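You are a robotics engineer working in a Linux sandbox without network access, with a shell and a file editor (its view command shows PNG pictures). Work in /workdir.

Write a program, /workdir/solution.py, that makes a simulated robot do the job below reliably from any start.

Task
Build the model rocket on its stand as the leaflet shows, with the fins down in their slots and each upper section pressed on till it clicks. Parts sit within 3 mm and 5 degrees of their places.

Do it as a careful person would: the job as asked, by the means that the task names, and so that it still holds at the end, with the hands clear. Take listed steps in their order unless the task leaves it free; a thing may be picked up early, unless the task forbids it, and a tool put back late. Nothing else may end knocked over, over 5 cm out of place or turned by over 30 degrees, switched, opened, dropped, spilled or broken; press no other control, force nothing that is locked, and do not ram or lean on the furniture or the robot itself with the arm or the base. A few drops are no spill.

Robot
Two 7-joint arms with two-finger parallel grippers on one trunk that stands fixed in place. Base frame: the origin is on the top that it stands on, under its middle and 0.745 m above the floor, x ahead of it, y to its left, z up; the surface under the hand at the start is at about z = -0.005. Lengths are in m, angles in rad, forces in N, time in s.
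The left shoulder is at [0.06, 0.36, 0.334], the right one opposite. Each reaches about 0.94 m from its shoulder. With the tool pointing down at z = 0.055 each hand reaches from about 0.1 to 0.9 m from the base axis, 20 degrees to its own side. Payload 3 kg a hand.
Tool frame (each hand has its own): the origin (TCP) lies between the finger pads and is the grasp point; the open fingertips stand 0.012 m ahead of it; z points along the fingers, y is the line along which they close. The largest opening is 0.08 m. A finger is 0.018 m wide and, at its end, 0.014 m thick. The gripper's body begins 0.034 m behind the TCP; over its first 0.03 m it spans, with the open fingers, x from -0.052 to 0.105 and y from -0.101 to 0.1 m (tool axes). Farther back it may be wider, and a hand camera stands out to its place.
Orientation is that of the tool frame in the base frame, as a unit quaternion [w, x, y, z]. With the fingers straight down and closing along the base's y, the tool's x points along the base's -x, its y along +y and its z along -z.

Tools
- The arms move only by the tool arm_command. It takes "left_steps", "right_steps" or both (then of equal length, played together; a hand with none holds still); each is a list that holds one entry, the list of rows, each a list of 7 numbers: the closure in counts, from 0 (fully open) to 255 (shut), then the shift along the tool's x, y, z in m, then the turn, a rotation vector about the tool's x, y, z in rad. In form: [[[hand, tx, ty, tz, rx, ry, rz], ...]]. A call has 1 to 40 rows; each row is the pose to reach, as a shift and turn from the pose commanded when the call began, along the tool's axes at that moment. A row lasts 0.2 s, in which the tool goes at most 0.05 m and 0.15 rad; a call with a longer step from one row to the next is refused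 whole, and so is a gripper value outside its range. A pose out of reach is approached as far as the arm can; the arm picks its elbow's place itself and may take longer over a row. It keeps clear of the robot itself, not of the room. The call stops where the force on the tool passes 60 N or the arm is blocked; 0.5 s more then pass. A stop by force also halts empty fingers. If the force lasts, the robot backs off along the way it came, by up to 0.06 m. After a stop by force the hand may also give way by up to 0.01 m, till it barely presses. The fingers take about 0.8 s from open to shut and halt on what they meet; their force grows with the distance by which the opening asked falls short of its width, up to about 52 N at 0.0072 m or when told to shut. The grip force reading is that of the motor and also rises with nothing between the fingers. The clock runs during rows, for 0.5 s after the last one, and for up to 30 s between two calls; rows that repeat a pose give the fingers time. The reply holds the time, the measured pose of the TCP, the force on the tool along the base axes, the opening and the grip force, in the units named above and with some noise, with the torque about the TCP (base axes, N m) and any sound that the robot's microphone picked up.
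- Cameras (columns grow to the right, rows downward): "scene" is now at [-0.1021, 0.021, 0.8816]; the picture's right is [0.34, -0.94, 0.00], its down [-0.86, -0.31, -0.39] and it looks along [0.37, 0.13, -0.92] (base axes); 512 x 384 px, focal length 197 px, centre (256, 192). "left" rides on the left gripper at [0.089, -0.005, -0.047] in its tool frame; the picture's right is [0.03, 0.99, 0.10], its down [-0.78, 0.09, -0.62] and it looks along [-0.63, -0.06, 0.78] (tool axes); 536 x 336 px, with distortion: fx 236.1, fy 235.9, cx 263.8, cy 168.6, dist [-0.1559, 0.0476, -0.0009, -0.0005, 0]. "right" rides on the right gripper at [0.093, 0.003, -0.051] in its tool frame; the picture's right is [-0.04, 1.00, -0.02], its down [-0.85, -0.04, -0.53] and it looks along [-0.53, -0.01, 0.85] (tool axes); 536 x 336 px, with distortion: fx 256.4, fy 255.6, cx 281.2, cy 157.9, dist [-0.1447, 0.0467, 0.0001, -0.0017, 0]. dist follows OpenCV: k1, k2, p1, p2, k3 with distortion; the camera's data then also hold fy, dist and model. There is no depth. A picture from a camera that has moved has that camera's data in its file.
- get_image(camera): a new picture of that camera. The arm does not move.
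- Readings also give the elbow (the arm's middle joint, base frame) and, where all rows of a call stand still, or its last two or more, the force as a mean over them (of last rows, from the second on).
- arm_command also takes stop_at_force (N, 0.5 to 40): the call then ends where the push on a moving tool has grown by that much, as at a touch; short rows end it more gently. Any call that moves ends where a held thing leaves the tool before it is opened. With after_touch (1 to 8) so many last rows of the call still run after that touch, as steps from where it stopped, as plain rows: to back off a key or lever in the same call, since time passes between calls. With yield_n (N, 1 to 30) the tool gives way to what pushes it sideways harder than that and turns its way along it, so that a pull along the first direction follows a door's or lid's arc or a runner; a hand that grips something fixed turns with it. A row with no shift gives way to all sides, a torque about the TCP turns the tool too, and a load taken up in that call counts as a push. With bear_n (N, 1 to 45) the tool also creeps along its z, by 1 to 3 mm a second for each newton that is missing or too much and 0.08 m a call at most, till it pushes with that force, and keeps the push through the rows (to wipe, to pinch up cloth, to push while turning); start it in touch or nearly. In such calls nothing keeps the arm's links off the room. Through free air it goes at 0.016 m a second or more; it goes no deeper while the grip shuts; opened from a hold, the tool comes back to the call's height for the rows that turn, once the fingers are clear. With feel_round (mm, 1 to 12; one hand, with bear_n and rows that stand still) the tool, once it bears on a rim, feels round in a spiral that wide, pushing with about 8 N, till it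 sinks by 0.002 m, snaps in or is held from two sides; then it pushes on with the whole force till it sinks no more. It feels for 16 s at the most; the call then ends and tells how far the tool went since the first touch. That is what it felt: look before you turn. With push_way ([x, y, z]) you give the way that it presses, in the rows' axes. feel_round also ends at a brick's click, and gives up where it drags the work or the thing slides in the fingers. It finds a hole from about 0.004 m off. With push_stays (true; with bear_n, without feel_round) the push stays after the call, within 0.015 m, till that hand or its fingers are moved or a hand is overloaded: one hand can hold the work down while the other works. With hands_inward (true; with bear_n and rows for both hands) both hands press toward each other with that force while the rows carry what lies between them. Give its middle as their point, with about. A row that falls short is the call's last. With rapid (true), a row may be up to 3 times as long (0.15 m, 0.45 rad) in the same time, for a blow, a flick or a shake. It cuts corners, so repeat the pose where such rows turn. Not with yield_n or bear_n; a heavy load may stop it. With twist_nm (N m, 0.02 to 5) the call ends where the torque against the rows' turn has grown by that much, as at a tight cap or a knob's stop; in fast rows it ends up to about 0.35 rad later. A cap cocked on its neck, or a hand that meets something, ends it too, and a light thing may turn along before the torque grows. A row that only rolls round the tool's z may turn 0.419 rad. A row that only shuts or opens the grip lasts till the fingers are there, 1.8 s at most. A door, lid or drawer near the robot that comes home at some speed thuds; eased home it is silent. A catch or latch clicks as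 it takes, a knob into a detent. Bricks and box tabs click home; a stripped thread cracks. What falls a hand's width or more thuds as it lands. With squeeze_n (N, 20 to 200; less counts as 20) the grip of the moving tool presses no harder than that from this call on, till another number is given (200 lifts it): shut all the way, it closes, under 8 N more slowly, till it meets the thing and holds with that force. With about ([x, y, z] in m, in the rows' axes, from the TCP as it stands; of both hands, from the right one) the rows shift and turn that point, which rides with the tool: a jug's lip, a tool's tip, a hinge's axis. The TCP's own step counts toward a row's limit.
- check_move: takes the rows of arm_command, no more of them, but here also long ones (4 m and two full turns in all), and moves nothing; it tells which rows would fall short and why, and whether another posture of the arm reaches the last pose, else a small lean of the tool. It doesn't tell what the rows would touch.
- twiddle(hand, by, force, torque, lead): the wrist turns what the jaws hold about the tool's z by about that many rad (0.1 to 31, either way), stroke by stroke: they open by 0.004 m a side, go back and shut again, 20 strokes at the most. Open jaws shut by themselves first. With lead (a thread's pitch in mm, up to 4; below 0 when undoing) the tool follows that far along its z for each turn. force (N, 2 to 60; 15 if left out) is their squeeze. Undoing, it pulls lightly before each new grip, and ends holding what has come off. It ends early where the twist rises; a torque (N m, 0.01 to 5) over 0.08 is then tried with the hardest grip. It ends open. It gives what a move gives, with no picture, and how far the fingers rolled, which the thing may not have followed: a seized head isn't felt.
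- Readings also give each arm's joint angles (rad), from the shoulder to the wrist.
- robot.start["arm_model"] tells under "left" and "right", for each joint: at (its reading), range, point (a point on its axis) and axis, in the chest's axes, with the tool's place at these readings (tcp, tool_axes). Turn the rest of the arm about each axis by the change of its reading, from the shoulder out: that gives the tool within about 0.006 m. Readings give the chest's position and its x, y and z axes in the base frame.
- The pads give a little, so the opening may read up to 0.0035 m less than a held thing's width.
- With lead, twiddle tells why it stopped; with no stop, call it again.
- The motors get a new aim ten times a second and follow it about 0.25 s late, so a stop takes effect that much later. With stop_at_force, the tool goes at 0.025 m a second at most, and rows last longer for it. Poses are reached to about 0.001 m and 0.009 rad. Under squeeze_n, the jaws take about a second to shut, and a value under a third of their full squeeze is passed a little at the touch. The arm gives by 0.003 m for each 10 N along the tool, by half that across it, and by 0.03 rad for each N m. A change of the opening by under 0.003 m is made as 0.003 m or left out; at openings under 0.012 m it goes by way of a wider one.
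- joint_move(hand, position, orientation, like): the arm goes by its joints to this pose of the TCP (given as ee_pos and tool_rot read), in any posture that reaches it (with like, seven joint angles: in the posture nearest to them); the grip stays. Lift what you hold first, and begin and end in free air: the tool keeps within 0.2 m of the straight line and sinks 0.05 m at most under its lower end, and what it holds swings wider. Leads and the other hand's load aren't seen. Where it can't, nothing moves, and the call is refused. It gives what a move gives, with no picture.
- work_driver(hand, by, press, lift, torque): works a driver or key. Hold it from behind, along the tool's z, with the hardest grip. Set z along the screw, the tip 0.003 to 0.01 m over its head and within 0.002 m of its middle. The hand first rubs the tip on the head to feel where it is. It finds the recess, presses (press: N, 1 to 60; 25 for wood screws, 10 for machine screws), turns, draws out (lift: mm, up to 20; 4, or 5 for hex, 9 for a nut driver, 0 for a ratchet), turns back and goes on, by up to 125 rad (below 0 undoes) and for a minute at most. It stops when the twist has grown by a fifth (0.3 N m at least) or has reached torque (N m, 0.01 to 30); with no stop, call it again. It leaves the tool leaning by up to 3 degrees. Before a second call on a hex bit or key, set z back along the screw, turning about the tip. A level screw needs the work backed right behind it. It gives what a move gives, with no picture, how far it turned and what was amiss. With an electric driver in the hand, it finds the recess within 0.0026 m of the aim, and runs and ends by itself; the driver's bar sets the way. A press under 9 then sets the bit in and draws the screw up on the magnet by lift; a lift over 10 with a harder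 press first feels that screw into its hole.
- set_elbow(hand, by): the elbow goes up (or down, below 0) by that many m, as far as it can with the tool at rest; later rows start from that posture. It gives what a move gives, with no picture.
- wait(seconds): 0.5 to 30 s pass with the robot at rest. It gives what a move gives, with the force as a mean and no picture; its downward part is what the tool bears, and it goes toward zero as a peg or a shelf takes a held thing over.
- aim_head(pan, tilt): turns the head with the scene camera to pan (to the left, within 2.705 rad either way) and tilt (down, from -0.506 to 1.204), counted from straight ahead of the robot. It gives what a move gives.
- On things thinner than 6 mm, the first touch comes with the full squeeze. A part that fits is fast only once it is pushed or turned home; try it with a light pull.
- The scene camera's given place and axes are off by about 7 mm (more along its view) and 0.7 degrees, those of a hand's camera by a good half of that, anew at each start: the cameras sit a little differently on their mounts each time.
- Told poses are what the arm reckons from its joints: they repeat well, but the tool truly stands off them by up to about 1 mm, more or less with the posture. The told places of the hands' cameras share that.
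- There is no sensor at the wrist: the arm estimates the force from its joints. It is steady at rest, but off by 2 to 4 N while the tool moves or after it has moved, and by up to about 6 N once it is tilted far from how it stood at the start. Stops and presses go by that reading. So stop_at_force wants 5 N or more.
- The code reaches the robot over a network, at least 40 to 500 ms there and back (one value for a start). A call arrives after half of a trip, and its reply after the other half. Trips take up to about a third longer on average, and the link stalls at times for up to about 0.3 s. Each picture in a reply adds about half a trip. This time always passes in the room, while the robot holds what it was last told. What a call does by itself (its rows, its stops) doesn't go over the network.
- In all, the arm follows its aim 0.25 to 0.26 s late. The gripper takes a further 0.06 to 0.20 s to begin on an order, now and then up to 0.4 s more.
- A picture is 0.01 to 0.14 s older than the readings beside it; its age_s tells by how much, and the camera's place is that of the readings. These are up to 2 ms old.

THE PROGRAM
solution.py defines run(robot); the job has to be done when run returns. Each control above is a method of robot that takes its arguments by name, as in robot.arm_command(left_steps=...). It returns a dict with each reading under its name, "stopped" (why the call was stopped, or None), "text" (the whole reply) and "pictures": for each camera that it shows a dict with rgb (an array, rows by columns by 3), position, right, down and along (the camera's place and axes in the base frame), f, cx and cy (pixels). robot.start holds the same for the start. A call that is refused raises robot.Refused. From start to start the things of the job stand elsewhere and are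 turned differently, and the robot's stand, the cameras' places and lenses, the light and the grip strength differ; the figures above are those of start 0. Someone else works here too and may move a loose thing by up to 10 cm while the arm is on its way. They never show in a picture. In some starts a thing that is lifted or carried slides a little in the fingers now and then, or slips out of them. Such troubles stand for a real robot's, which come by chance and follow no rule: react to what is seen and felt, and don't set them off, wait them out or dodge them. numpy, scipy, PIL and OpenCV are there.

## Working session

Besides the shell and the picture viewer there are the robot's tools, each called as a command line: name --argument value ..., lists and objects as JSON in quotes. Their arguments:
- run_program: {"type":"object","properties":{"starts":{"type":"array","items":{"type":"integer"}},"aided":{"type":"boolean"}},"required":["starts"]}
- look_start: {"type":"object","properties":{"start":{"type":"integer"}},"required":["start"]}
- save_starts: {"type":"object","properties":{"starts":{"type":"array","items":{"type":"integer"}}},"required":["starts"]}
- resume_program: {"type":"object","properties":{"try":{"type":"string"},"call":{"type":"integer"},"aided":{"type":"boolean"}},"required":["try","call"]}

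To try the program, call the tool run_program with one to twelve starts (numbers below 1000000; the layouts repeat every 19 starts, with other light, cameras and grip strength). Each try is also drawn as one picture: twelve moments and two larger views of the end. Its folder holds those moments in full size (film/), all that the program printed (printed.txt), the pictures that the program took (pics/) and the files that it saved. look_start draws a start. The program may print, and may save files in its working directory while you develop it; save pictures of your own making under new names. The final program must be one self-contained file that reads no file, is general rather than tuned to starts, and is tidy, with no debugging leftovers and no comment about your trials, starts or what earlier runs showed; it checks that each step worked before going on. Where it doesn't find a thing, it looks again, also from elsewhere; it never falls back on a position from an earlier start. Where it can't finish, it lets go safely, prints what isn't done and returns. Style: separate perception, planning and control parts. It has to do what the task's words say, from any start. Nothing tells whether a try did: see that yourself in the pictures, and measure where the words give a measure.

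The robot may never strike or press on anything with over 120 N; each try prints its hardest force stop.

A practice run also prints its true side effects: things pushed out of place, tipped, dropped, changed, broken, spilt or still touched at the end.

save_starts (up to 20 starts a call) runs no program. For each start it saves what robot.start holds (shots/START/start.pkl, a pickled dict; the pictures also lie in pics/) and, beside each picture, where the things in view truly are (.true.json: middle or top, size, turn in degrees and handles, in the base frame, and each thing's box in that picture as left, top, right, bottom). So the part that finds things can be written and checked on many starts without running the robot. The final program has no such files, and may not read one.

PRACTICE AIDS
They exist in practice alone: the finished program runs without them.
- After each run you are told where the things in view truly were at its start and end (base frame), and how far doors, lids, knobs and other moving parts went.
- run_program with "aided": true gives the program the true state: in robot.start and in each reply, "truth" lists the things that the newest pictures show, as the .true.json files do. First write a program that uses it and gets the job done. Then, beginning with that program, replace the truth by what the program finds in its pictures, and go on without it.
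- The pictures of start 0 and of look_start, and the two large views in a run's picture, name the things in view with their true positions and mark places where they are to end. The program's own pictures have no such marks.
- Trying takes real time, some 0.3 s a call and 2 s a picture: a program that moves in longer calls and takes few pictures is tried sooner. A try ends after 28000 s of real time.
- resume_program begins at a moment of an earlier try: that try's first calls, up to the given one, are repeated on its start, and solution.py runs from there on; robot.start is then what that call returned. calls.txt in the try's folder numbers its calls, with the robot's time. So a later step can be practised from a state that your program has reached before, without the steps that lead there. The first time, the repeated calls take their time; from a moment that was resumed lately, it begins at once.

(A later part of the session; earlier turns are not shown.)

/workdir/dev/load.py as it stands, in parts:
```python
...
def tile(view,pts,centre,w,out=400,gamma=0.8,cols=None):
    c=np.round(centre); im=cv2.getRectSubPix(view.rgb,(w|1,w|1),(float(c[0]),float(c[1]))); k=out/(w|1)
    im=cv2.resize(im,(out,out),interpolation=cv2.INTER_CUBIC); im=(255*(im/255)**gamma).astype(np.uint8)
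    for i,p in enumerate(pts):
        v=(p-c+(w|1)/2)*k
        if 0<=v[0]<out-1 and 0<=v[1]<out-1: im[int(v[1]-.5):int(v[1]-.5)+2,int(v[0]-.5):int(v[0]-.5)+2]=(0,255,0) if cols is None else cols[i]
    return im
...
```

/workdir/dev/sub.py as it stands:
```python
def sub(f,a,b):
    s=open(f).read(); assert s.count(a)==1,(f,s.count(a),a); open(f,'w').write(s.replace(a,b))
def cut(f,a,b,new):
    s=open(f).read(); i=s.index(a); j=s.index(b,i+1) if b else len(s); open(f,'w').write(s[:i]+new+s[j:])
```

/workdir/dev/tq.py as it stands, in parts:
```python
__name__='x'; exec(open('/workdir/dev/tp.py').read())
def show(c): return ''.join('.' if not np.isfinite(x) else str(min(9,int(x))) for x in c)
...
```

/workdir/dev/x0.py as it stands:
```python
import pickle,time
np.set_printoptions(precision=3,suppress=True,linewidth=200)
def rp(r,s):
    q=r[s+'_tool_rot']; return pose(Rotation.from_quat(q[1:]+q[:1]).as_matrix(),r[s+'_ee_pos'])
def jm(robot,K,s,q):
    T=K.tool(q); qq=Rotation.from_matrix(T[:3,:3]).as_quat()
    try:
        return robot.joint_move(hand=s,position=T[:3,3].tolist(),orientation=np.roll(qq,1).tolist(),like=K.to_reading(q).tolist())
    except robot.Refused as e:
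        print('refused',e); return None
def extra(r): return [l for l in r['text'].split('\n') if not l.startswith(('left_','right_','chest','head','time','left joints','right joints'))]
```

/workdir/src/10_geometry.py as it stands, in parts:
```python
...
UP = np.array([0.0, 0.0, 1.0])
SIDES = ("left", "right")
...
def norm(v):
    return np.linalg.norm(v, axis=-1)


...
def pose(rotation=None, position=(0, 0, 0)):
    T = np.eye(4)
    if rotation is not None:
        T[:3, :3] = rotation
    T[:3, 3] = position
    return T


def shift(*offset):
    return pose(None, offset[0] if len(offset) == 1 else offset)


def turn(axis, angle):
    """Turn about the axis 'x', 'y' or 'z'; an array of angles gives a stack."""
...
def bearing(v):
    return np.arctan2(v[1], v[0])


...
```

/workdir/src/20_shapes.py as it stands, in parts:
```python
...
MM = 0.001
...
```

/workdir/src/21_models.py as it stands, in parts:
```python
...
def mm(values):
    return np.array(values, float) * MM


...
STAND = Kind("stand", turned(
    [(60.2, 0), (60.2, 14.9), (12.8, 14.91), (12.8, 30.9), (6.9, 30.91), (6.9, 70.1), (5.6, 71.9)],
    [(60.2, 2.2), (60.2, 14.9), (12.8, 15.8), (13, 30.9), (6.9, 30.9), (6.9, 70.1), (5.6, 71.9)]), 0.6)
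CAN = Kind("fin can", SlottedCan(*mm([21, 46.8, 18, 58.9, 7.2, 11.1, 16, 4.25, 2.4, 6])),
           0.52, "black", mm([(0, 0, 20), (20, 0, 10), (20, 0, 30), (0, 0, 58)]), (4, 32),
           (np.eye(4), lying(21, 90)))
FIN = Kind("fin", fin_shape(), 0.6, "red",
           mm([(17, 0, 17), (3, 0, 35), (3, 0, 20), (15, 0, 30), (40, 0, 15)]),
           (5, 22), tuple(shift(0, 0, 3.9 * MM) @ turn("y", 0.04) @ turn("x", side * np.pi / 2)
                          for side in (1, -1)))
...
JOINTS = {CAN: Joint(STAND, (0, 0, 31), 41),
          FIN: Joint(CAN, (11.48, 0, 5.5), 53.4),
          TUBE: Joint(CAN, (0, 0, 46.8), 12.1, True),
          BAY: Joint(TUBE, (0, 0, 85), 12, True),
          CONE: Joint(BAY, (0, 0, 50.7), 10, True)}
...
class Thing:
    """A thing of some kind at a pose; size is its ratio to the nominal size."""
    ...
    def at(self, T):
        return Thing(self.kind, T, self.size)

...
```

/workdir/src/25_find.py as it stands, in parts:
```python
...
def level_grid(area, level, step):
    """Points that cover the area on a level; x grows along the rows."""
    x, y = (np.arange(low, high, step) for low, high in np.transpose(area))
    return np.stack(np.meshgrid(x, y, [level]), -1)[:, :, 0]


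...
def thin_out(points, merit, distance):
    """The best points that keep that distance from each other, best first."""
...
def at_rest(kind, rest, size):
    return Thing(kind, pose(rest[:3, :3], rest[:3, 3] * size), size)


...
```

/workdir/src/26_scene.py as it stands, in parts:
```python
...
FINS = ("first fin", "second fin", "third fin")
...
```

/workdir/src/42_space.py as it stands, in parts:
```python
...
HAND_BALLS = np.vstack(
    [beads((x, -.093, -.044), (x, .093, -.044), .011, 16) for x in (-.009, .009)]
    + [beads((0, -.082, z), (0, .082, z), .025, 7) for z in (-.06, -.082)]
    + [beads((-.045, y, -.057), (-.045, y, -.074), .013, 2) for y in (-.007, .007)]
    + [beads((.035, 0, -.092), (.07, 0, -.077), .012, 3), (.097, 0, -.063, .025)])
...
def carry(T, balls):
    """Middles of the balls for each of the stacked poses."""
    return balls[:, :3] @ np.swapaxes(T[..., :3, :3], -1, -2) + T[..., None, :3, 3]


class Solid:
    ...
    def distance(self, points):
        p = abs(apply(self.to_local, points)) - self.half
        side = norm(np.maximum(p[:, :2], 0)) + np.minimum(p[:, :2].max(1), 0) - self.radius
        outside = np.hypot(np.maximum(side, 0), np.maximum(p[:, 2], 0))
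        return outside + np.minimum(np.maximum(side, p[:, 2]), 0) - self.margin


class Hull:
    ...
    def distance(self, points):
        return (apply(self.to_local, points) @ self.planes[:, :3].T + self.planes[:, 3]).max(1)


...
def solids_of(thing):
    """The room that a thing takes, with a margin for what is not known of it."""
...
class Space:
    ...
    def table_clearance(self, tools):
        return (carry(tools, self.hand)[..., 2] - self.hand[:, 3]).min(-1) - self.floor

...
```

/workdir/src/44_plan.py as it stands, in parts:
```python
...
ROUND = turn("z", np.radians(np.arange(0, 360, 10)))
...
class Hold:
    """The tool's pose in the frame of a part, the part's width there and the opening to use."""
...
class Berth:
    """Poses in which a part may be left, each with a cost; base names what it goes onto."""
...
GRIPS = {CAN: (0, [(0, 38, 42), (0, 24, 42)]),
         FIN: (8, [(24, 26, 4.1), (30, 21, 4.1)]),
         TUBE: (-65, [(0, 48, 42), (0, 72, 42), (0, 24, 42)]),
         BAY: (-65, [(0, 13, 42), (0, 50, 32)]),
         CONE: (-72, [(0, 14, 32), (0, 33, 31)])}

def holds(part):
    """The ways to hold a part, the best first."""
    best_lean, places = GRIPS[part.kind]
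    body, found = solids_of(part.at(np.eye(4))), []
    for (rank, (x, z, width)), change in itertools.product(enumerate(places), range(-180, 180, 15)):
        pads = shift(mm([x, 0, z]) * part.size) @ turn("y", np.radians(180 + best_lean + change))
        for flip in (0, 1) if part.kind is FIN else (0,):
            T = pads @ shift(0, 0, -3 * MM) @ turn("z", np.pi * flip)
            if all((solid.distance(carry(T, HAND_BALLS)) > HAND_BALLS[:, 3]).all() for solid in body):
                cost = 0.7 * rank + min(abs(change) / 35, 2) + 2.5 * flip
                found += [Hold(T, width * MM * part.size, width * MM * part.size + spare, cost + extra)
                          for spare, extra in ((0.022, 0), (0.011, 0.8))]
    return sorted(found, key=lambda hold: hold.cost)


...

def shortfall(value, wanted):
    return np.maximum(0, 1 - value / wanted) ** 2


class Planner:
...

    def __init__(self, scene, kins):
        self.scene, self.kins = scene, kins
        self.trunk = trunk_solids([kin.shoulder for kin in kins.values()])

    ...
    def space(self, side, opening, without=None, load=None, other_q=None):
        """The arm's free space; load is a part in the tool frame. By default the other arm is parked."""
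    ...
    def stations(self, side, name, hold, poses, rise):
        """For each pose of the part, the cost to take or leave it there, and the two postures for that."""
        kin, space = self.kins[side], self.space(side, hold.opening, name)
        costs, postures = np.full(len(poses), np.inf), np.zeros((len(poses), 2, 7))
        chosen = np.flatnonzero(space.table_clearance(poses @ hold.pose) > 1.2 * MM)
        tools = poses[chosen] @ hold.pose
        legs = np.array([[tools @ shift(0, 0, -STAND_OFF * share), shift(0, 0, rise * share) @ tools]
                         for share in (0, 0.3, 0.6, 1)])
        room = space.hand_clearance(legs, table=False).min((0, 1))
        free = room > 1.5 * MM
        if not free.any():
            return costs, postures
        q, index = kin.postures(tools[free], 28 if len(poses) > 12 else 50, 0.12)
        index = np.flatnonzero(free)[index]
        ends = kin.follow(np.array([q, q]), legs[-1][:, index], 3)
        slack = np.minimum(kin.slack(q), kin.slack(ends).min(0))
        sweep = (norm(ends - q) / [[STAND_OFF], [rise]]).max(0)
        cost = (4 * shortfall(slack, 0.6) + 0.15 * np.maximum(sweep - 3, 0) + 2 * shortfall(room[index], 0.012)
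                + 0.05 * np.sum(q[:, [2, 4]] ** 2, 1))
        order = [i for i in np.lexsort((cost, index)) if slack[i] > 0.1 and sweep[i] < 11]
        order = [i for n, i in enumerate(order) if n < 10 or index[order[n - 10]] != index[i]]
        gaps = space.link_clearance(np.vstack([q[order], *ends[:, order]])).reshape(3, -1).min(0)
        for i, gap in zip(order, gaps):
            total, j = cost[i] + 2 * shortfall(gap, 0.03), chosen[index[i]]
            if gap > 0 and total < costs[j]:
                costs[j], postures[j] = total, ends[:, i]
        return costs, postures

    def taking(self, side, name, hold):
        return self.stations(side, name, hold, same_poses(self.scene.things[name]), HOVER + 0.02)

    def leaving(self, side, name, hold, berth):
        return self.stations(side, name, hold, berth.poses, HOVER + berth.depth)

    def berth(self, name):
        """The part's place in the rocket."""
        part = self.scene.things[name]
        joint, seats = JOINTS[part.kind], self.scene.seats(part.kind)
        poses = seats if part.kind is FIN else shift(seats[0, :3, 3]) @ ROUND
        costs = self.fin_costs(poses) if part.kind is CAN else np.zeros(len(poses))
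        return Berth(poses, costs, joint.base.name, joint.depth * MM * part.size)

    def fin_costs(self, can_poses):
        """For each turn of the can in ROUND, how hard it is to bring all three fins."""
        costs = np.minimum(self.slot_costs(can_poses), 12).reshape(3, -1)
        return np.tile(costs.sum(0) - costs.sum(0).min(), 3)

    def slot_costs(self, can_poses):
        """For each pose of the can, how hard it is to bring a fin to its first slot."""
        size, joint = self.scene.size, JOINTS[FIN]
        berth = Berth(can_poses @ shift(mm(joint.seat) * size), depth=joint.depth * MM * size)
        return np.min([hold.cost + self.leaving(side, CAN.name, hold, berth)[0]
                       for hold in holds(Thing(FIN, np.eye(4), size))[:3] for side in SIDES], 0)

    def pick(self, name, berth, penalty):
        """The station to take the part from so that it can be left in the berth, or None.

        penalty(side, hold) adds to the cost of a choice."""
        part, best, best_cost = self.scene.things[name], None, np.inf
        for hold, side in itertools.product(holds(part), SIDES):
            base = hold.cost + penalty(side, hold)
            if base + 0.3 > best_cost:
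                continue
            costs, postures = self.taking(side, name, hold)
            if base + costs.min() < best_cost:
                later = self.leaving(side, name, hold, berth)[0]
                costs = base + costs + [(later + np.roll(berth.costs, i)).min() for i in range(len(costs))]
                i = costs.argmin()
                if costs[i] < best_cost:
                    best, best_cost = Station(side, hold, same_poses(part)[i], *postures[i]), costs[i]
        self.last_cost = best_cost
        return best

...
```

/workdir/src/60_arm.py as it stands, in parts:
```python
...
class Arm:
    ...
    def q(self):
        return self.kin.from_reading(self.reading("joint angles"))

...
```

```bash
cd /workdir && export OMP_NUM_THREADS=1 OPENBLAS_NUM_THREADS=1 && python3 - <<'E'
exec(open('dev/sub.py').read())
f='src/44_plan.py'
cut(f,'def holds(part)','def shortfall','''@functools.lru_cache(maxsize=20)
def holds(kind, size):
    """The ways to hold a part, the best first."""
    best_lean, places = GRIPS[kind]
    body, found = solids_of(Thing(kind, np.eye(4), size)), []
    # How the tool lies at the pads' place: as usual; else the other way round, or by the fingertips.
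    manners = [(shift(0, 0, -3 * MM), 0),
               (shift(0, 0, -3 * MM) @ turn("z", np.pi), 2.5) if kind is FIN else (shift(0, 0, -7.5 * MM), 1.5)]
    for (rank, (x, z, width)), change, (manner, extra) in itertools.product(
            enumerate(places), range(-180, 180, 10), manners):
        T = shift(mm([x, 0, z]) * size) @ turn("y", np.radians(180 + best_lean + change)) @ manner
        if all((solid.distance(carry(T, HAND_BALLS)) > HAND_BALLS[:, 3] + 2 * MM).all() for solid in body):
            cost, width = 0.7 * rank + min(abs(change) / 35, 2) + extra, width * MM * size
            found += [Hold(T, width, width + 0.022, cost), Hold(T, width, width + 0.011, cost + 0.8)]
    return sorted(found, key=lambda hold: hold.cost)


def spins(part):
    """The turns of a part about its axis, in degrees, that make no difference to a hand."""
    if part.kind is FIN:
        return np.zeros(1)
    if abs(part.pose[2, 2]) > 0.7:
        return np.arange(0, 360, 10)
    downward = np.degrees(bearing(-part.pose[2]))
    return downward + np.add.outer([0, 180], np.arange(-20, 21, 5)).ravel()


def same_poses(part):
    return part.pose @ turn("z", np.radians(spins(part)))


''')
sub(f,'''        chosen = np.flatnonzero(space.table_clearance(poses @ hold.pose) > 1.2 * MM)
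        tools = poses[chosen] @ hold.pose
''','''        height = space.table_clearance(poses @ hold.pose)
        chosen = np.flatnonzero(height > 1.2 * MM)
        tools = poses[chosen] @ hold.pose
''')
sub(f,'''                + 0.05 * np.sum(q[:, [2, 4]] ** 2, 1))''','''                + shortfall(height[chosen[index]], 0.005) + 0.05 * np.sum(q[:, [2, 4]] ** 2, 1))''')
cut(f,'    def fin_costs','    def pick','''    def fin_costs(self, can_poses):
        """For poses of the can in even steps of a full turn, how hard it is to bring all three fins."""
        size, joint = self.scene.size, JOINTS[FIN]
        berth = Berth(can_poses @ shift(mm(joint.seat) * size), depth=joint.depth * MM * size)
        costs = np.full(len(can_poses), self.HOPELESS)
        for hold, side in itertools.product(holds(FIN, size)[:40], SIDES):
            base = hold.cost + np.median([self.taking(side, name, hold)[0][0] for name in FINS])
            open_poses = costs > base + 0.7
            if open_poses.any():
                later = self.leaving(side, CAN.name, hold, dataclasses.replace(berth, poses=berth.poses[open_poses]))
                costs[open_poses] = np.minimum(costs[open_poses], base + later[0])
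        return np.tile(costs.reshape(3, -1).sum(0), 3)

''')
sub(f,'''    def __init__(self, scene, kins):''','''    HOPELESS = 30.0

    def __init__(self, scene, kins):''')
sub(f,'''        return Berth(poses, costs, joint''','''        return Berth(poses, costs - costs.min(), joint''')
sub(f,'itertools.product(holds(part), SIDES)','itertools.product(holds(part.kind, part.size), SIDES)')
sub(f,'''[(later + np.roll(berth.costs, i)).min() for i in range(len(costs))]''','''[(later + np.roll(berth.costs, round(spin / 10))).min()
                                        for spin in spins(part)]''')
s=open(f).read().rstrip('\n')+'''

    def free_spots(self, name):
        """A few places on the table with room all round, near the part and the stand."""
        scene = self.scene
        grid = level_grid(scene.yard + [[-0.08], [0.08]], scene.floor, 0.02).reshape(-1, 3)
        room = np.min([solid.distance(grid + UP * 0.02) for solid in self.space("left", 0, name).solids], 0)
        way = norm(grid - scene.things[name].middle) + norm(grid - scene.things[STAND.name].middle)
        free = (room > 0.06) & (grid[:, 0] > 0.1)
        return thin_out(grid[free], (np.minimum(room, 0.12) - 0.1 * way)[free], 0.1)[:4]

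    def stopover(self, name, berth, penalty):
        """A berth on the table that the part can be brought to, and from there to the given one; or None."""
        part = self.scene.things[name]
        resting = [shift(spot) @ yaw @ at_rest(part.kind, rest, part.size).pose
                   for spot in self.free_spots(name) for rest in part.kind.rests[:1] for yaw in ROUND[::3]]
        poses = np.reshape(resting, (-1, 1, 4, 4)) @ (ROUND[:1] if part.kind is FIN else ROUND[::18])
        costs, limit = np.full((2, len(poses)), np.inf), np.inf
        for hold, side in itertools.product(holds(part.kind, part.size), SIDES):
            if hold.cost > limit or not resting:
                break
            ends = np.array([self.taking(side, name, hold)[0].min() + penalty(side, hold),
                             self.leaving(side, name, hold, berth)[0].min()]) + hold.cost
            if (ends < np.median(costs, 1)).any():
                there = self.leaving(side, name, hold, Berth(poses.reshape(-1, 4, 4)))[0]
                costs = np.minimum(costs, ends[:, None] + there.reshape(len(poses), -1).min(1))
                if np.isfinite(costs.sum(0).min()):
                    limit = min(limit, hold.cost + 0.7)
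        return Berth(poses[costs.sum(0).argmin()]) if np.isfinite(limit) else None


'''
open(f,'w').write(s)
sub('dev/tp.py','''        if p:
''','''        if not p:
            r=P.stopover(n,b,lambda s,h:0)
            if r:
                p=P.pick(n,r,lambda s,h:0); out.append('RELAY %s %.1f %s'%(p.side,p.hold.cost,r.poses[0,:2,3].round(2))); part=S.things[n]=part.at(r.poses[0]); p=P.pick(n,b,lambda s,h:0)
        if p:
''')
E
(python3 dev/tp.py 0 & python3 dev/tp.py 1; wait)
```

```text
0 can r h0.0 c0.1 1s | fin r h0.0 c1.1 0s | fin r h0.0 c1.6 0s | fin l h0.0 c2.0 0s | ube r h1.0 c1.3 0s | bay l h0.0 c0.2 0s | one l h2.0 c3.3 1s
2 can r h0.9 c1.7 2s | fin r h0.9 c3.7 0s | fin r h0.9 c3.9 0s | fin r h0.6 c5.3 0s | ube r h1.6 c2.0 0s | bay l h0.0 c0.5 0s | one l h0.3 c0.8 0s
4 can r h0.6 c1.4 2s | fin l h0.0 c0.7 0s | fin l h0.0 c1.3 0s | fin l h0.0 c1.5 0s | ube r h0.0 c0.1 0s | bay r h0.3 c0.6 0s | one r h0.3 c0.6 0s
6 can l h0.6 c0.9 1s | fin l h0.0 c1.2 0s | fin l h0.3 c2.5 0s | fin l h0.3 c3.5 0s | ube r h0.7 c2.4 0s | bay r h0.7 c1.8 0s | one l h0.3 c1.2 0s
8 can r h0.9 c1.7 1s | fin l h0.0 c1.0 0s | fin l h0.0 c1.3 0s | fin l h0.0 c3.0 0s | ube l h0.0 c0.2 0s | bay r h0.0 c0.7 0s | one r h0.3 c0.6 0s
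10 can l h0.9 c1.4 2s | fin l h0.0 c1.1 0s | fin l h0.3 c1.4 0s | fin l h0.3 c1.5 0s | ube r h0.3 c0.6 0s | bay r h0.9 c2.0 0s | one r h2.4 c4.4 1s
12 can r h0.3 c0.8 1s | fin l h0.0 c0.7 0s | fin l h0.0 c1.0 0s | fin l h0.0 c2.9 0s | ube r h0.0 c0.5 0s | bay r h2.0 c2.4 1s | one r h0.0 c0.7 0s
14 can r h0.0 c0.6 1s | fin l h0.3 c3.7 0s | fin l h0.6 c1.7 0s | fin l h0.3 c3.4 0s | ube r h0.3 c2.1 1s | bay r h0.6 c1.3 0s | one r h0.6 c1.3 0s
16 can l h0.3 c0.5 1s | fin l h0.0 c0.9 0s | fin l h0.0 c0.9 0s | fin l h0.3 c1.7 0s | ube l h0.0 c0.1 0s | bay r h0.3 c1.0 0s | one r h0.6 c1.0 0s
18 can r h0.0 c0.6 1s | fin l h0.0 c0.5 0s | fin l h0.0 c0.6 0s | fin l h0.3 c1.4 0s | ube r h0.0 c0.4 0s | bay r h0.6 c1.2 0s | one r h0.0 c0.4 0s
1 can l h1.1 c1.7 2s | fin l h0.6 c3.2 0s | fin l h0.9 c4.6 1s | fin l h0.0 c6.4 1s | ube l h0.3 c0.6 0s | bay l h0.0 c0.3 0s | one l h0.6 c1.9 0s
3 can r h0.0 c0.1 1s | fin l h0.9 c2.0 0s | fin r h0.9 c2.8 0s | fin r h0.6 c3.8 0s | ube l h0.0 c0.1 0s | bay l h0.0 c1.1 0s | one r h0.0 c0.6 0s
5 can l h1.4 c1.9 2s | fin l h0.0 c0.8 0s | fin l h0.0 c1.1 0s | fin l h0.3 c1.4 0s | ube l h0.0 c1.5 0s | bay r h0.0 c0.3 0s | one r h0.3 c0.7 0s
7 can l h1.4 c1.9 1s | fin r h0.0 c1.4 0s | fin r h0.0 c2.6 0s | fin l h0.6 c2.6 0s | ube r h1.3 c1.4 0s | bay r h0.0 c0.1 0s | one r h0.0 c1.2 0s
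9 can l h1.1 c1.6 1s | fin r h0.3 c2.4 0s | fin r h0.3 c2.6 0s | fin l h0.9 c2.9 0s | ube r h1.3 c1.7 0s | bay r h0.9 c2.4 0s | one l h0.0 c0.5 0s
11 can l h1.1 c3.0 3s | fin l h0.3 c1.4 0s | fin l h0.3 c1.9 0s | fin NONE 1s | ube l h0.0 c0.5 0s | bay l h0.3 c0.7 0s | one r h0.6 c1.2 0s
13 can l h1.1 c1.7 2s | fin l h0.0 c0.7 0s | fin l h0.6 c1.8 0s | fin NONE 1s | ube r h0.3 c1.9 0s | bay l h0.0 c0.6 0s | one l h0.3 c1.8 0s
15 can l h0.6 c1.0 1s | fin l h0.0 c0.5 0s | fin l h0.0 c0.7 0s | fin l h0.3 c1.1 0s | ube r h0.6 c1.7 0s | bay r h0.0 c0.2 0s | one r h0.6 c1.6 0s
17 can l h0.6 c0.8 1s | fin l h0.0 c1.0 0s | fin l h0.0 c1.5 0s | fin l h0.0 c3.4 0s | ube r h0.3 c1.9 0s | bay l h2.8 c4.1 1s | one r h0.7 c1.8 0s
```

```bash
cd /workdir && ls -la . src dev && wc -l src/* && cat dev/build.sh && cat src/00*.py src/10_geometry.py src/20_shapes.py
```

```text
.:
total 108
drwxr-xr-x 10 agent agent  4096 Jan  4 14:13 .
drwxr-xr-x 22 root  root   4096 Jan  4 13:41 ..
drwxr-xr-x  2 agent agent  4096 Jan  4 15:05 dev
drwxr-xr-x  2 agent agent  4096 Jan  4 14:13 old
drwxr-xr-x  2 agent agent  4096 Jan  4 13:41 pics
drwxr-xr-x 29 agent agent  4096 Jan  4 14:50 runs
drwxr-xr-x 25 agent agent  4096 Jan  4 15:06 shots
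-rw-r--r--  1 agent agent 65775 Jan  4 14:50 solution.py
drwxr-xr-x  2 agent agent  4096 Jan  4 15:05 src
drwxr-xr-x  3 agent agent  4096 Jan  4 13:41 start0
drwxr-xr-x  2 agent agent  4096 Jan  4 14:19 v

dev:
total 180
drwxr-xr-x  2 agent agent  4096 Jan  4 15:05 .
drwxr-xr-x 10 agent agent  4096 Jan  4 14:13 ..
-rwxr-xr-x  1 agent agent   250 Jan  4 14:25 build.sh
-rw-r--r--  1 agent agent 22568 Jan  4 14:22 cal.pkl
-rw-r--r--  1 agent agent  9250 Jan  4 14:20 cal.py
-rw-r--r--  1 agent agent  4535 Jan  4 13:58 collect.py
-rw-r--r--  1 agent agent  3147 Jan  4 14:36 e1.py
-rw-r--r--  1 agent agent  4765 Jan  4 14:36 ex.py
-rw-r--r--  1 agent agent   575 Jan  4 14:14 fz.py
-rw-r--r--  1 agent agent 18357 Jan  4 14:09 k.py
-rw-r--r--  1 agent agent  2056 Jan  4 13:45 lib0.py
-rw-r--r--  1 agent agent  1557 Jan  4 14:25 load.py
-rw-r--r--  1 agent agent   566 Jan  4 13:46 mont.py
-rw-r--r--  1 agent agent  2317 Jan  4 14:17 mounts.pkl
-rw-r--r--  1 agent agent   655 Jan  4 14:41 r0.py
-rw-r--r--  1 agent agent  1450 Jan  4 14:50 r1.py
-rw-r--r--  1 agent agent  1170 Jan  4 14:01 selfm.py
-rw-r--r--  1 agent agent   269 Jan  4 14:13 show.py
-rw-r--r--  1 agent agent   237 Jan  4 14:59 sub.py
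-rw-r--r--  1 agent agent   708 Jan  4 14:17 t1.py
-rw-r--r--  1 agent agent  1074 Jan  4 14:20 t2.py
-rw-r--r--  1 agent agent   613 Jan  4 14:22 t3.py
-rw-r--r--  1 agent agent   846 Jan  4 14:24 t4.py
-rw-r--r--  1 agent agent  1199 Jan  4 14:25 t5.py
-rw-r--r--  1 agent agent   686 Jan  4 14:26 t6.py
-rw-r--r--  1 agent agent   886 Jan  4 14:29 t7.py
-rw-r--r--  1 agent agent   678 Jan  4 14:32 t8.py
-rw-r--r--  1 agent agent   765 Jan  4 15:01 t9.py
-rw-r--r--  1 agent agent  2634 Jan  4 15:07 tp.py
-rw-r--r--  1 agent agent  1393 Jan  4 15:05 tq.py
-rw-r--r--  1 agent agent   629 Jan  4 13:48 x0.py
-rw-r--r--  1 agent agent   704 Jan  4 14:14 zoom.py

src:
total 108
drwxr-xr-x  2 agent agent  4096 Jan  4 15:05 .
drwxr-xr-x 10 agent agent  4096 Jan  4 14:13 ..
-rw-r--r--  1 agent agent   320 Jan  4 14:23 00_head.py
-rw-r--r--  1 agent agent  3191 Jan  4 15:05 10_geometry.py
-rw-r--r--  1 agent agent  6896 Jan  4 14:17 20_shapes.py
-rw-r--r--  1 agent agent  7670 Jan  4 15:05 21_models.py
-rw-r--r--  1 agent agent  8843 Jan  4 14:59 22_views.py
-rw-r--r--  1 agent agent  2616 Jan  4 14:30 23_calib.py
-rw-r--r--  1 agent agent  2693 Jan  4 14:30 24_fit.py
-rw-r--r--  1 agent agent 11500 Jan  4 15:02 25_find.py
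-rw-r--r--  1 agent agent  3009 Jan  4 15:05 26_scene.py
-rw-r--r--  1 agent agent  4866 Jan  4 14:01 40_kin.py
-rw-r--r--  1 agent agent 12922 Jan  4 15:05 42_space.py
-rw-r--r--  1 agent agent 12160 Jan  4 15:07 44_plan.py
-rw-r--r--  1 agent agent  2624 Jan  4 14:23 60_arm.py
   14 src/00_head.py
  110 src/10_geometry.py
  141 src/20_shapes.py
  178 src/21_models.py
  172 src/22_views.py
   56 src/23_calib.py
   57 src/24_fit.py
  234 src/25_find.py
   63 src/26_scene.py
   96 src/40_kin.py
  267 src/42_space.py
  235 src/44_plan.py
   77 src/60_arm.py
 1700 total
#!/bin/bash
# usage: dev/build.sh extra files...
cd /workdir
{ cat src/*.py; if [ $# -gt 0 ]; then cat dev/x0.py; echo; sed -n '/^def tile/,/imwrite/p' dev/load.py; cat "$@"; fi; } > solution.py
python3 -c "exec(open('/workdir/solution.py').read())"
"""Builds the model rocket on its stand."""

import dataclasses
import functools
import itertools

import cv2
import numpy as np
from scipy import ndimage
from scipy.optimize import least_squares
from scipy.spatial import ConvexHull
from scipy.spatial.distance import cdist
from scipy.spatial.transform import Rotation

# ======================================================================================
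# Geometry helpers. A pose is a 4 x 4 matrix; most helpers also take stacks of poses.
# ======================================================================================

UP = np.array([0.0, 0.0, 1.0])
SIDES = ("left", "right")
THIRD = 2 * np.pi / 3


def other(side):
    return "right" if side == "left" else "left"


def unit(v):
    v = np.asarray(v, float)
    return v / np.maximum(np.linalg.norm(v, axis=-1, keepdims=True), 1e-12)


def norm(v):
    return np.linalg.norm(v, axis=-1)


def wrap(angle, period=2 * np.pi):
    return (angle + period / 2) % period - period / 2


def pose(rotation=None, position=(0, 0, 0)):
    T = np.eye(4)
    if rotation is not None:
        T[:3, :3] = rotation
    T[:3, 3] = position
    return T


def shift(*offset):
    return pose(None, offset[0] if len(offset) == 1 else offset)


def turn(axis, angle):
    """Turn about the axis 'x', 'y' or 'z'; an array of angles gives a stack."""
    angle = np.asarray(angle, float)
    i, j = {"x": (1, 2), "y": (2, 0), "z": (0, 1)}[axis]
    T = np.zeros(angle.shape + (4, 4))
    T[...] = np.eye(4)
    T[..., i, i] = T[..., j, j] = np.cos(angle)
    T[..., j, i] = np.sin(angle)
    T[..., i, j] = -T[..., j, i]
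    return T


def inv(T):
    out = np.zeros_like(T)
    out[..., :3, :3] = np.swapaxes(T[..., :3, :3], -1, -2)
    out[..., :3, 3] = -(out[..., :3, :3] @ T[..., :3, 3:])[..., 0]
    out[..., 3, 3] = 1
    return out


def apply(T, points):
    return np.asarray(points, float) @ T[:3, :3].T + T[:3, 3]


def from_step(step):
    """Pose of a shift (first three numbers) and a rotation vector (last three)."""
    return pose(cv2.Rodrigues(np.asarray(step[3:6], float))[0], step[:3])


def to_step(T):
    return np.r_[T[:3, 3], Rotation.from_matrix(T[:3, :3]).as_rotvec()]


def between(A, B, step, angle):
    """Poses on the straight way from A to B, at most that far apart; B is the last."""
    way = to_step(inv(A) @ B)
    count = max(1, int(np.ceil(max(norm(way[:3]) / step, norm(way[3:]) / angle))))
    return [A @ from_step(way * (i + 1) / count) for i in range(count)]


def frame(z, x_hint, position=(0, 0, 0)):
    """Pose with that z axis whose x axis lies nearest to the hint."""
    z = unit(z)
    y = np.cross(z, x_hint)
    y = unit(y if norm(y) > 1e-6 else np.cross(z, np.roll(x_hint, 1)))
    return pose(np.stack([np.cross(y, z), y, z], 1), position)


def aligned(T, like):
    """The pose T, turned about its own z axis to match the other one best."""
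    return frame(T[:3, 2], like[:3, 0], T[:3, 3])


def heading(angle):
    return np.array([np.cos(angle), np.sin(angle), 0.0])


def bearing(v):
    return np.arctan2(v[1], v[0])


def angle_between(a, b):
    return np.arccos(np.clip(np.sum(unit(a) * unit(b), -1), -1, 1))


def lattice(reach, step):
    """Offsets on a grid that reaches so far along x, y and z, the smallest first."""
    axes = [np.arange(-round(r / step), round(r / step) + 1) * step for r in reach]
    offsets = np.stack(np.meshgrid(*axes, indexing="ij"), -1).reshape(-1, 3)
    return offsets[np.argsort(norm(offsets), kind="stable")]


# ======================================================================================
# PERCEPTION: shapes. A shape gives points on its edges and tells what it hides.
# ======================================================================================

MM = 0.001


def along_lines(lines, spacing):
    """Points and directions along straight lines, keeping off their ends."""
    points, ways = [np.zeros((0, 3))], [np.zeros((0, 3))]
    for a, b in np.asarray(lines, float):
        count = max(1, int(norm(b - a) / spacing + 0.37))
        points.append(a + (b - a) * ((np.arange(count) + 1) / (count + 1))[:, None])
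        ways.append(np.tile(unit(b - a), (count, 1)))
    return np.vstack(points), np.vstack(ways)


def loop_lines(corners):
    return list(zip(corners, np.roll(corners, -1, 0)))


def prism(outline, axis, low, high):
    """The two end faces of a convex outline drawn out along an axis."""
    return [np.insert(np.array(outline, float), axis, level, 1) for level in (low, high)]


def box(xs, ys, zs):
    return prism([(xs[0], ys[0]), (xs[1], ys[0]), (xs[1], ys[1]), (xs[0], ys[1])], 2, *zs)


class Blocks:
    """A shape made of convex prisms."""

    def __init__(self, prisms, spacing, lines=None):
        self.prisms = prisms
        self.corners = np.array([corner for faces in prisms for corner in np.vstack(faces)])
        self.planes = [np.unique(ConvexHull(np.vstack(faces)).equations.round(9), axis=0)
                       for faces in prisms]
        if lines is None:
            lines = [line for a, b in prisms for line in loop_lines(a) + loop_lines(b) + list(zip(a, b))]
        self.points, self.ways = along_lines(lines, spacing)

    def edges(self, eye):
        return self.points, self.ways, np.ones(len(self.points), bool)

    def hides(self, points, eye, grown):
        """Whether the shape, grown by that much, lies between each point and the eye."""
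        hidden = np.zeros(len(points), bool)
        for planes in self.planes:
            start = points @ planes[:, :3].T + planes[:, 3] - grown
            rate = (eye - points) @ planes[:, :3].T + 1e-12
            cross = -start / rate
            hidden |= np.where(rate < 0, cross, 0).max(1) < np.where(rate > 0, cross, 1).min(1)
        return hidden


class Turned:
    """A shape turned round its z axis. The side and the rings are (radius, height) pairs."""

    def __init__(self, side, rings, bore=(0.0, 0.0), spacing=1.5 * MM):
        self.side, self.bore = np.array(side, float), bore
        self.radius, self.height = self.side.max(0)
        round_about = np.arange(24) * np.pi / 12
        self.corners = np.vstack([self.ring(r, z, round_about)[0] for r, z in side])
        parts = [self.ring(r, z, np.linspace(0, 2 * np.pi, min(120, int(2 * np.pi * r / spacing)), False))
                 for r, z in rings]
        self.points, self.ways = (np.vstack(column) for column in zip(*parts))
        flank = [((r, 0, z), (r2, 0, z2)) for (r, z), (r2, z2) in zip(side, side[1:]) if z2 - z > 0.5 * MM]
        self.flank = along_lines(flank, spacing)

    @staticmethod
    def ring(radius, height, angles):
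        c, s = np.cos(angles), np.sin(angles)
        return np.c_[radius * c, radius * s, np.full(len(c), height)], np.c_[-s, c, 0 * c]

    def edges(self, eye):
        (r, _, z), (dr, _, dz) = self.flank[0].T, self.flank[1].T
        cosine = (r + dr / dz * (eye[2] - z)) / max(norm(eye[:2]), 1e-9)
        points, ways, valid = [self.points], [self.ways], [np.ones(len(self.points), bool)]
        for sign in (1, -1):
            angle = bearing(eye) + sign * np.arccos(np.clip(cosine, -1, 1))
            points.append(np.c_[r * np.cos(angle), r * np.sin(angle), z])
            ways.append(np.c_[dr * np.cos(angle), dr * np.sin(angle), dz])
            valid.append(abs(cosine) < 0.95)
        return np.vstack(points), np.vstack(ways), np.concatenate(valid)

    def radius_at(self, z):
        return np.interp(z, self.side[:, 1], self.side[:, 0])

    def contains(self, points, grown):
        r, z = norm(points[..., :2]), points[..., 2]
        inside = (z > -grown) & (z < self.height + grown) & (r < self.radius_at(z - grown) + grown)
        return inside & ((r > self.bore[0] - grown) | (z > self.bore[1] - grown))

    def hides(self, points, eye, grown):
        rays = unit(eye - points)
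        offset = points - UP * self.height / 2
        nearest = -np.sum(offset * rays, 1)
        size = np.hypot(self.radius, self.height / 2) + abs(grown)
        half = np.sqrt(np.maximum(size ** 2 - norm(offset) ** 2 + nearest ** 2, 0))
        first, last = np.maximum(nearest - half, 0), np.minimum(nearest + half, norm(eye - points))
        near = last > first
        steps = first[near, None] + (last - first)[near, None] * np.linspace(0.02, 1, 50) ** 1.4
        hidden = np.zeros(len(points), bool)
        hidden[near] = self.contains(points[near, None] + rays[near, None] * steps[..., None], grown).any(1)
        return hidden


class SlottedCan(Turned):
    """The fin can: three T-slots run down from its top, the first along its x axis."""

    def __init__(self, radius, shoulder, spigot, height, bore, back, lip, pocket, neck, floor):
        side = [(radius, 0), (radius, shoulder), (spigot, shoulder + 1e-6), (spigot, height)]
        super().__init__(side, side + [(bore, height)], (bore, 1.0), 1.2 * MM)
        self.back, self.lip, self.pocket, self.neck, self.floor = back, lip, pocket, neck, floor
        whole = ~self.in_slot(self.points, -0.7 * MM)
        mouth, rim = np.sqrt(spigot ** 2 - neck ** 2), np.sqrt(radius ** 2 - neck ** 2)
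        top = [(mouth, neck), (lip, neck), (lip, pocket), (back, pocket)]
        top = [(x, y, height) for x, y in top + [(x, -y) for x, y in top[::-1]]]
        down = [line for y in (neck, -neck) for line in (
            ((mouth, y, height), (mouth, y, shoulder)), ((mouth, y, shoulder), (rim, y, shoulder)),
            ((rim, y, shoulder), (rim, y, floor)))]
        points, ways = (np.vstack(column) for column in zip(
            along_lines(list(zip(top, top[1:])), 0.9 * MM), along_lines(down, 2 * MM)))
        thirds = turn("z", np.arange(3) * THIRD)
        self.points = np.vstack([self.points[whole]] + [apply(T, points) for T in thirds])
        self.ways = np.vstack([self.ways[whole]] + [apply(T, ways) for T in thirds])

    def in_slot(self, points, grown):
        angle = wrap(np.arctan2(points[..., 1], points[..., 0]), THIRD)
        r = norm(points[..., :2])
        x, y = r * np.cos(angle), abs(r * np.sin(angle))
        width = np.where(x < self.lip - grown, self.pocket, self.neck) - grown
        return (x > self.back + grown) & (y < width) & (points[..., 2] > self.floor)

    def contains(self, points, grown):
        inside = super().contains(points, grown)
        inside[inside] = ~self.in_slot(points[inside], grown)
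        return inside
```

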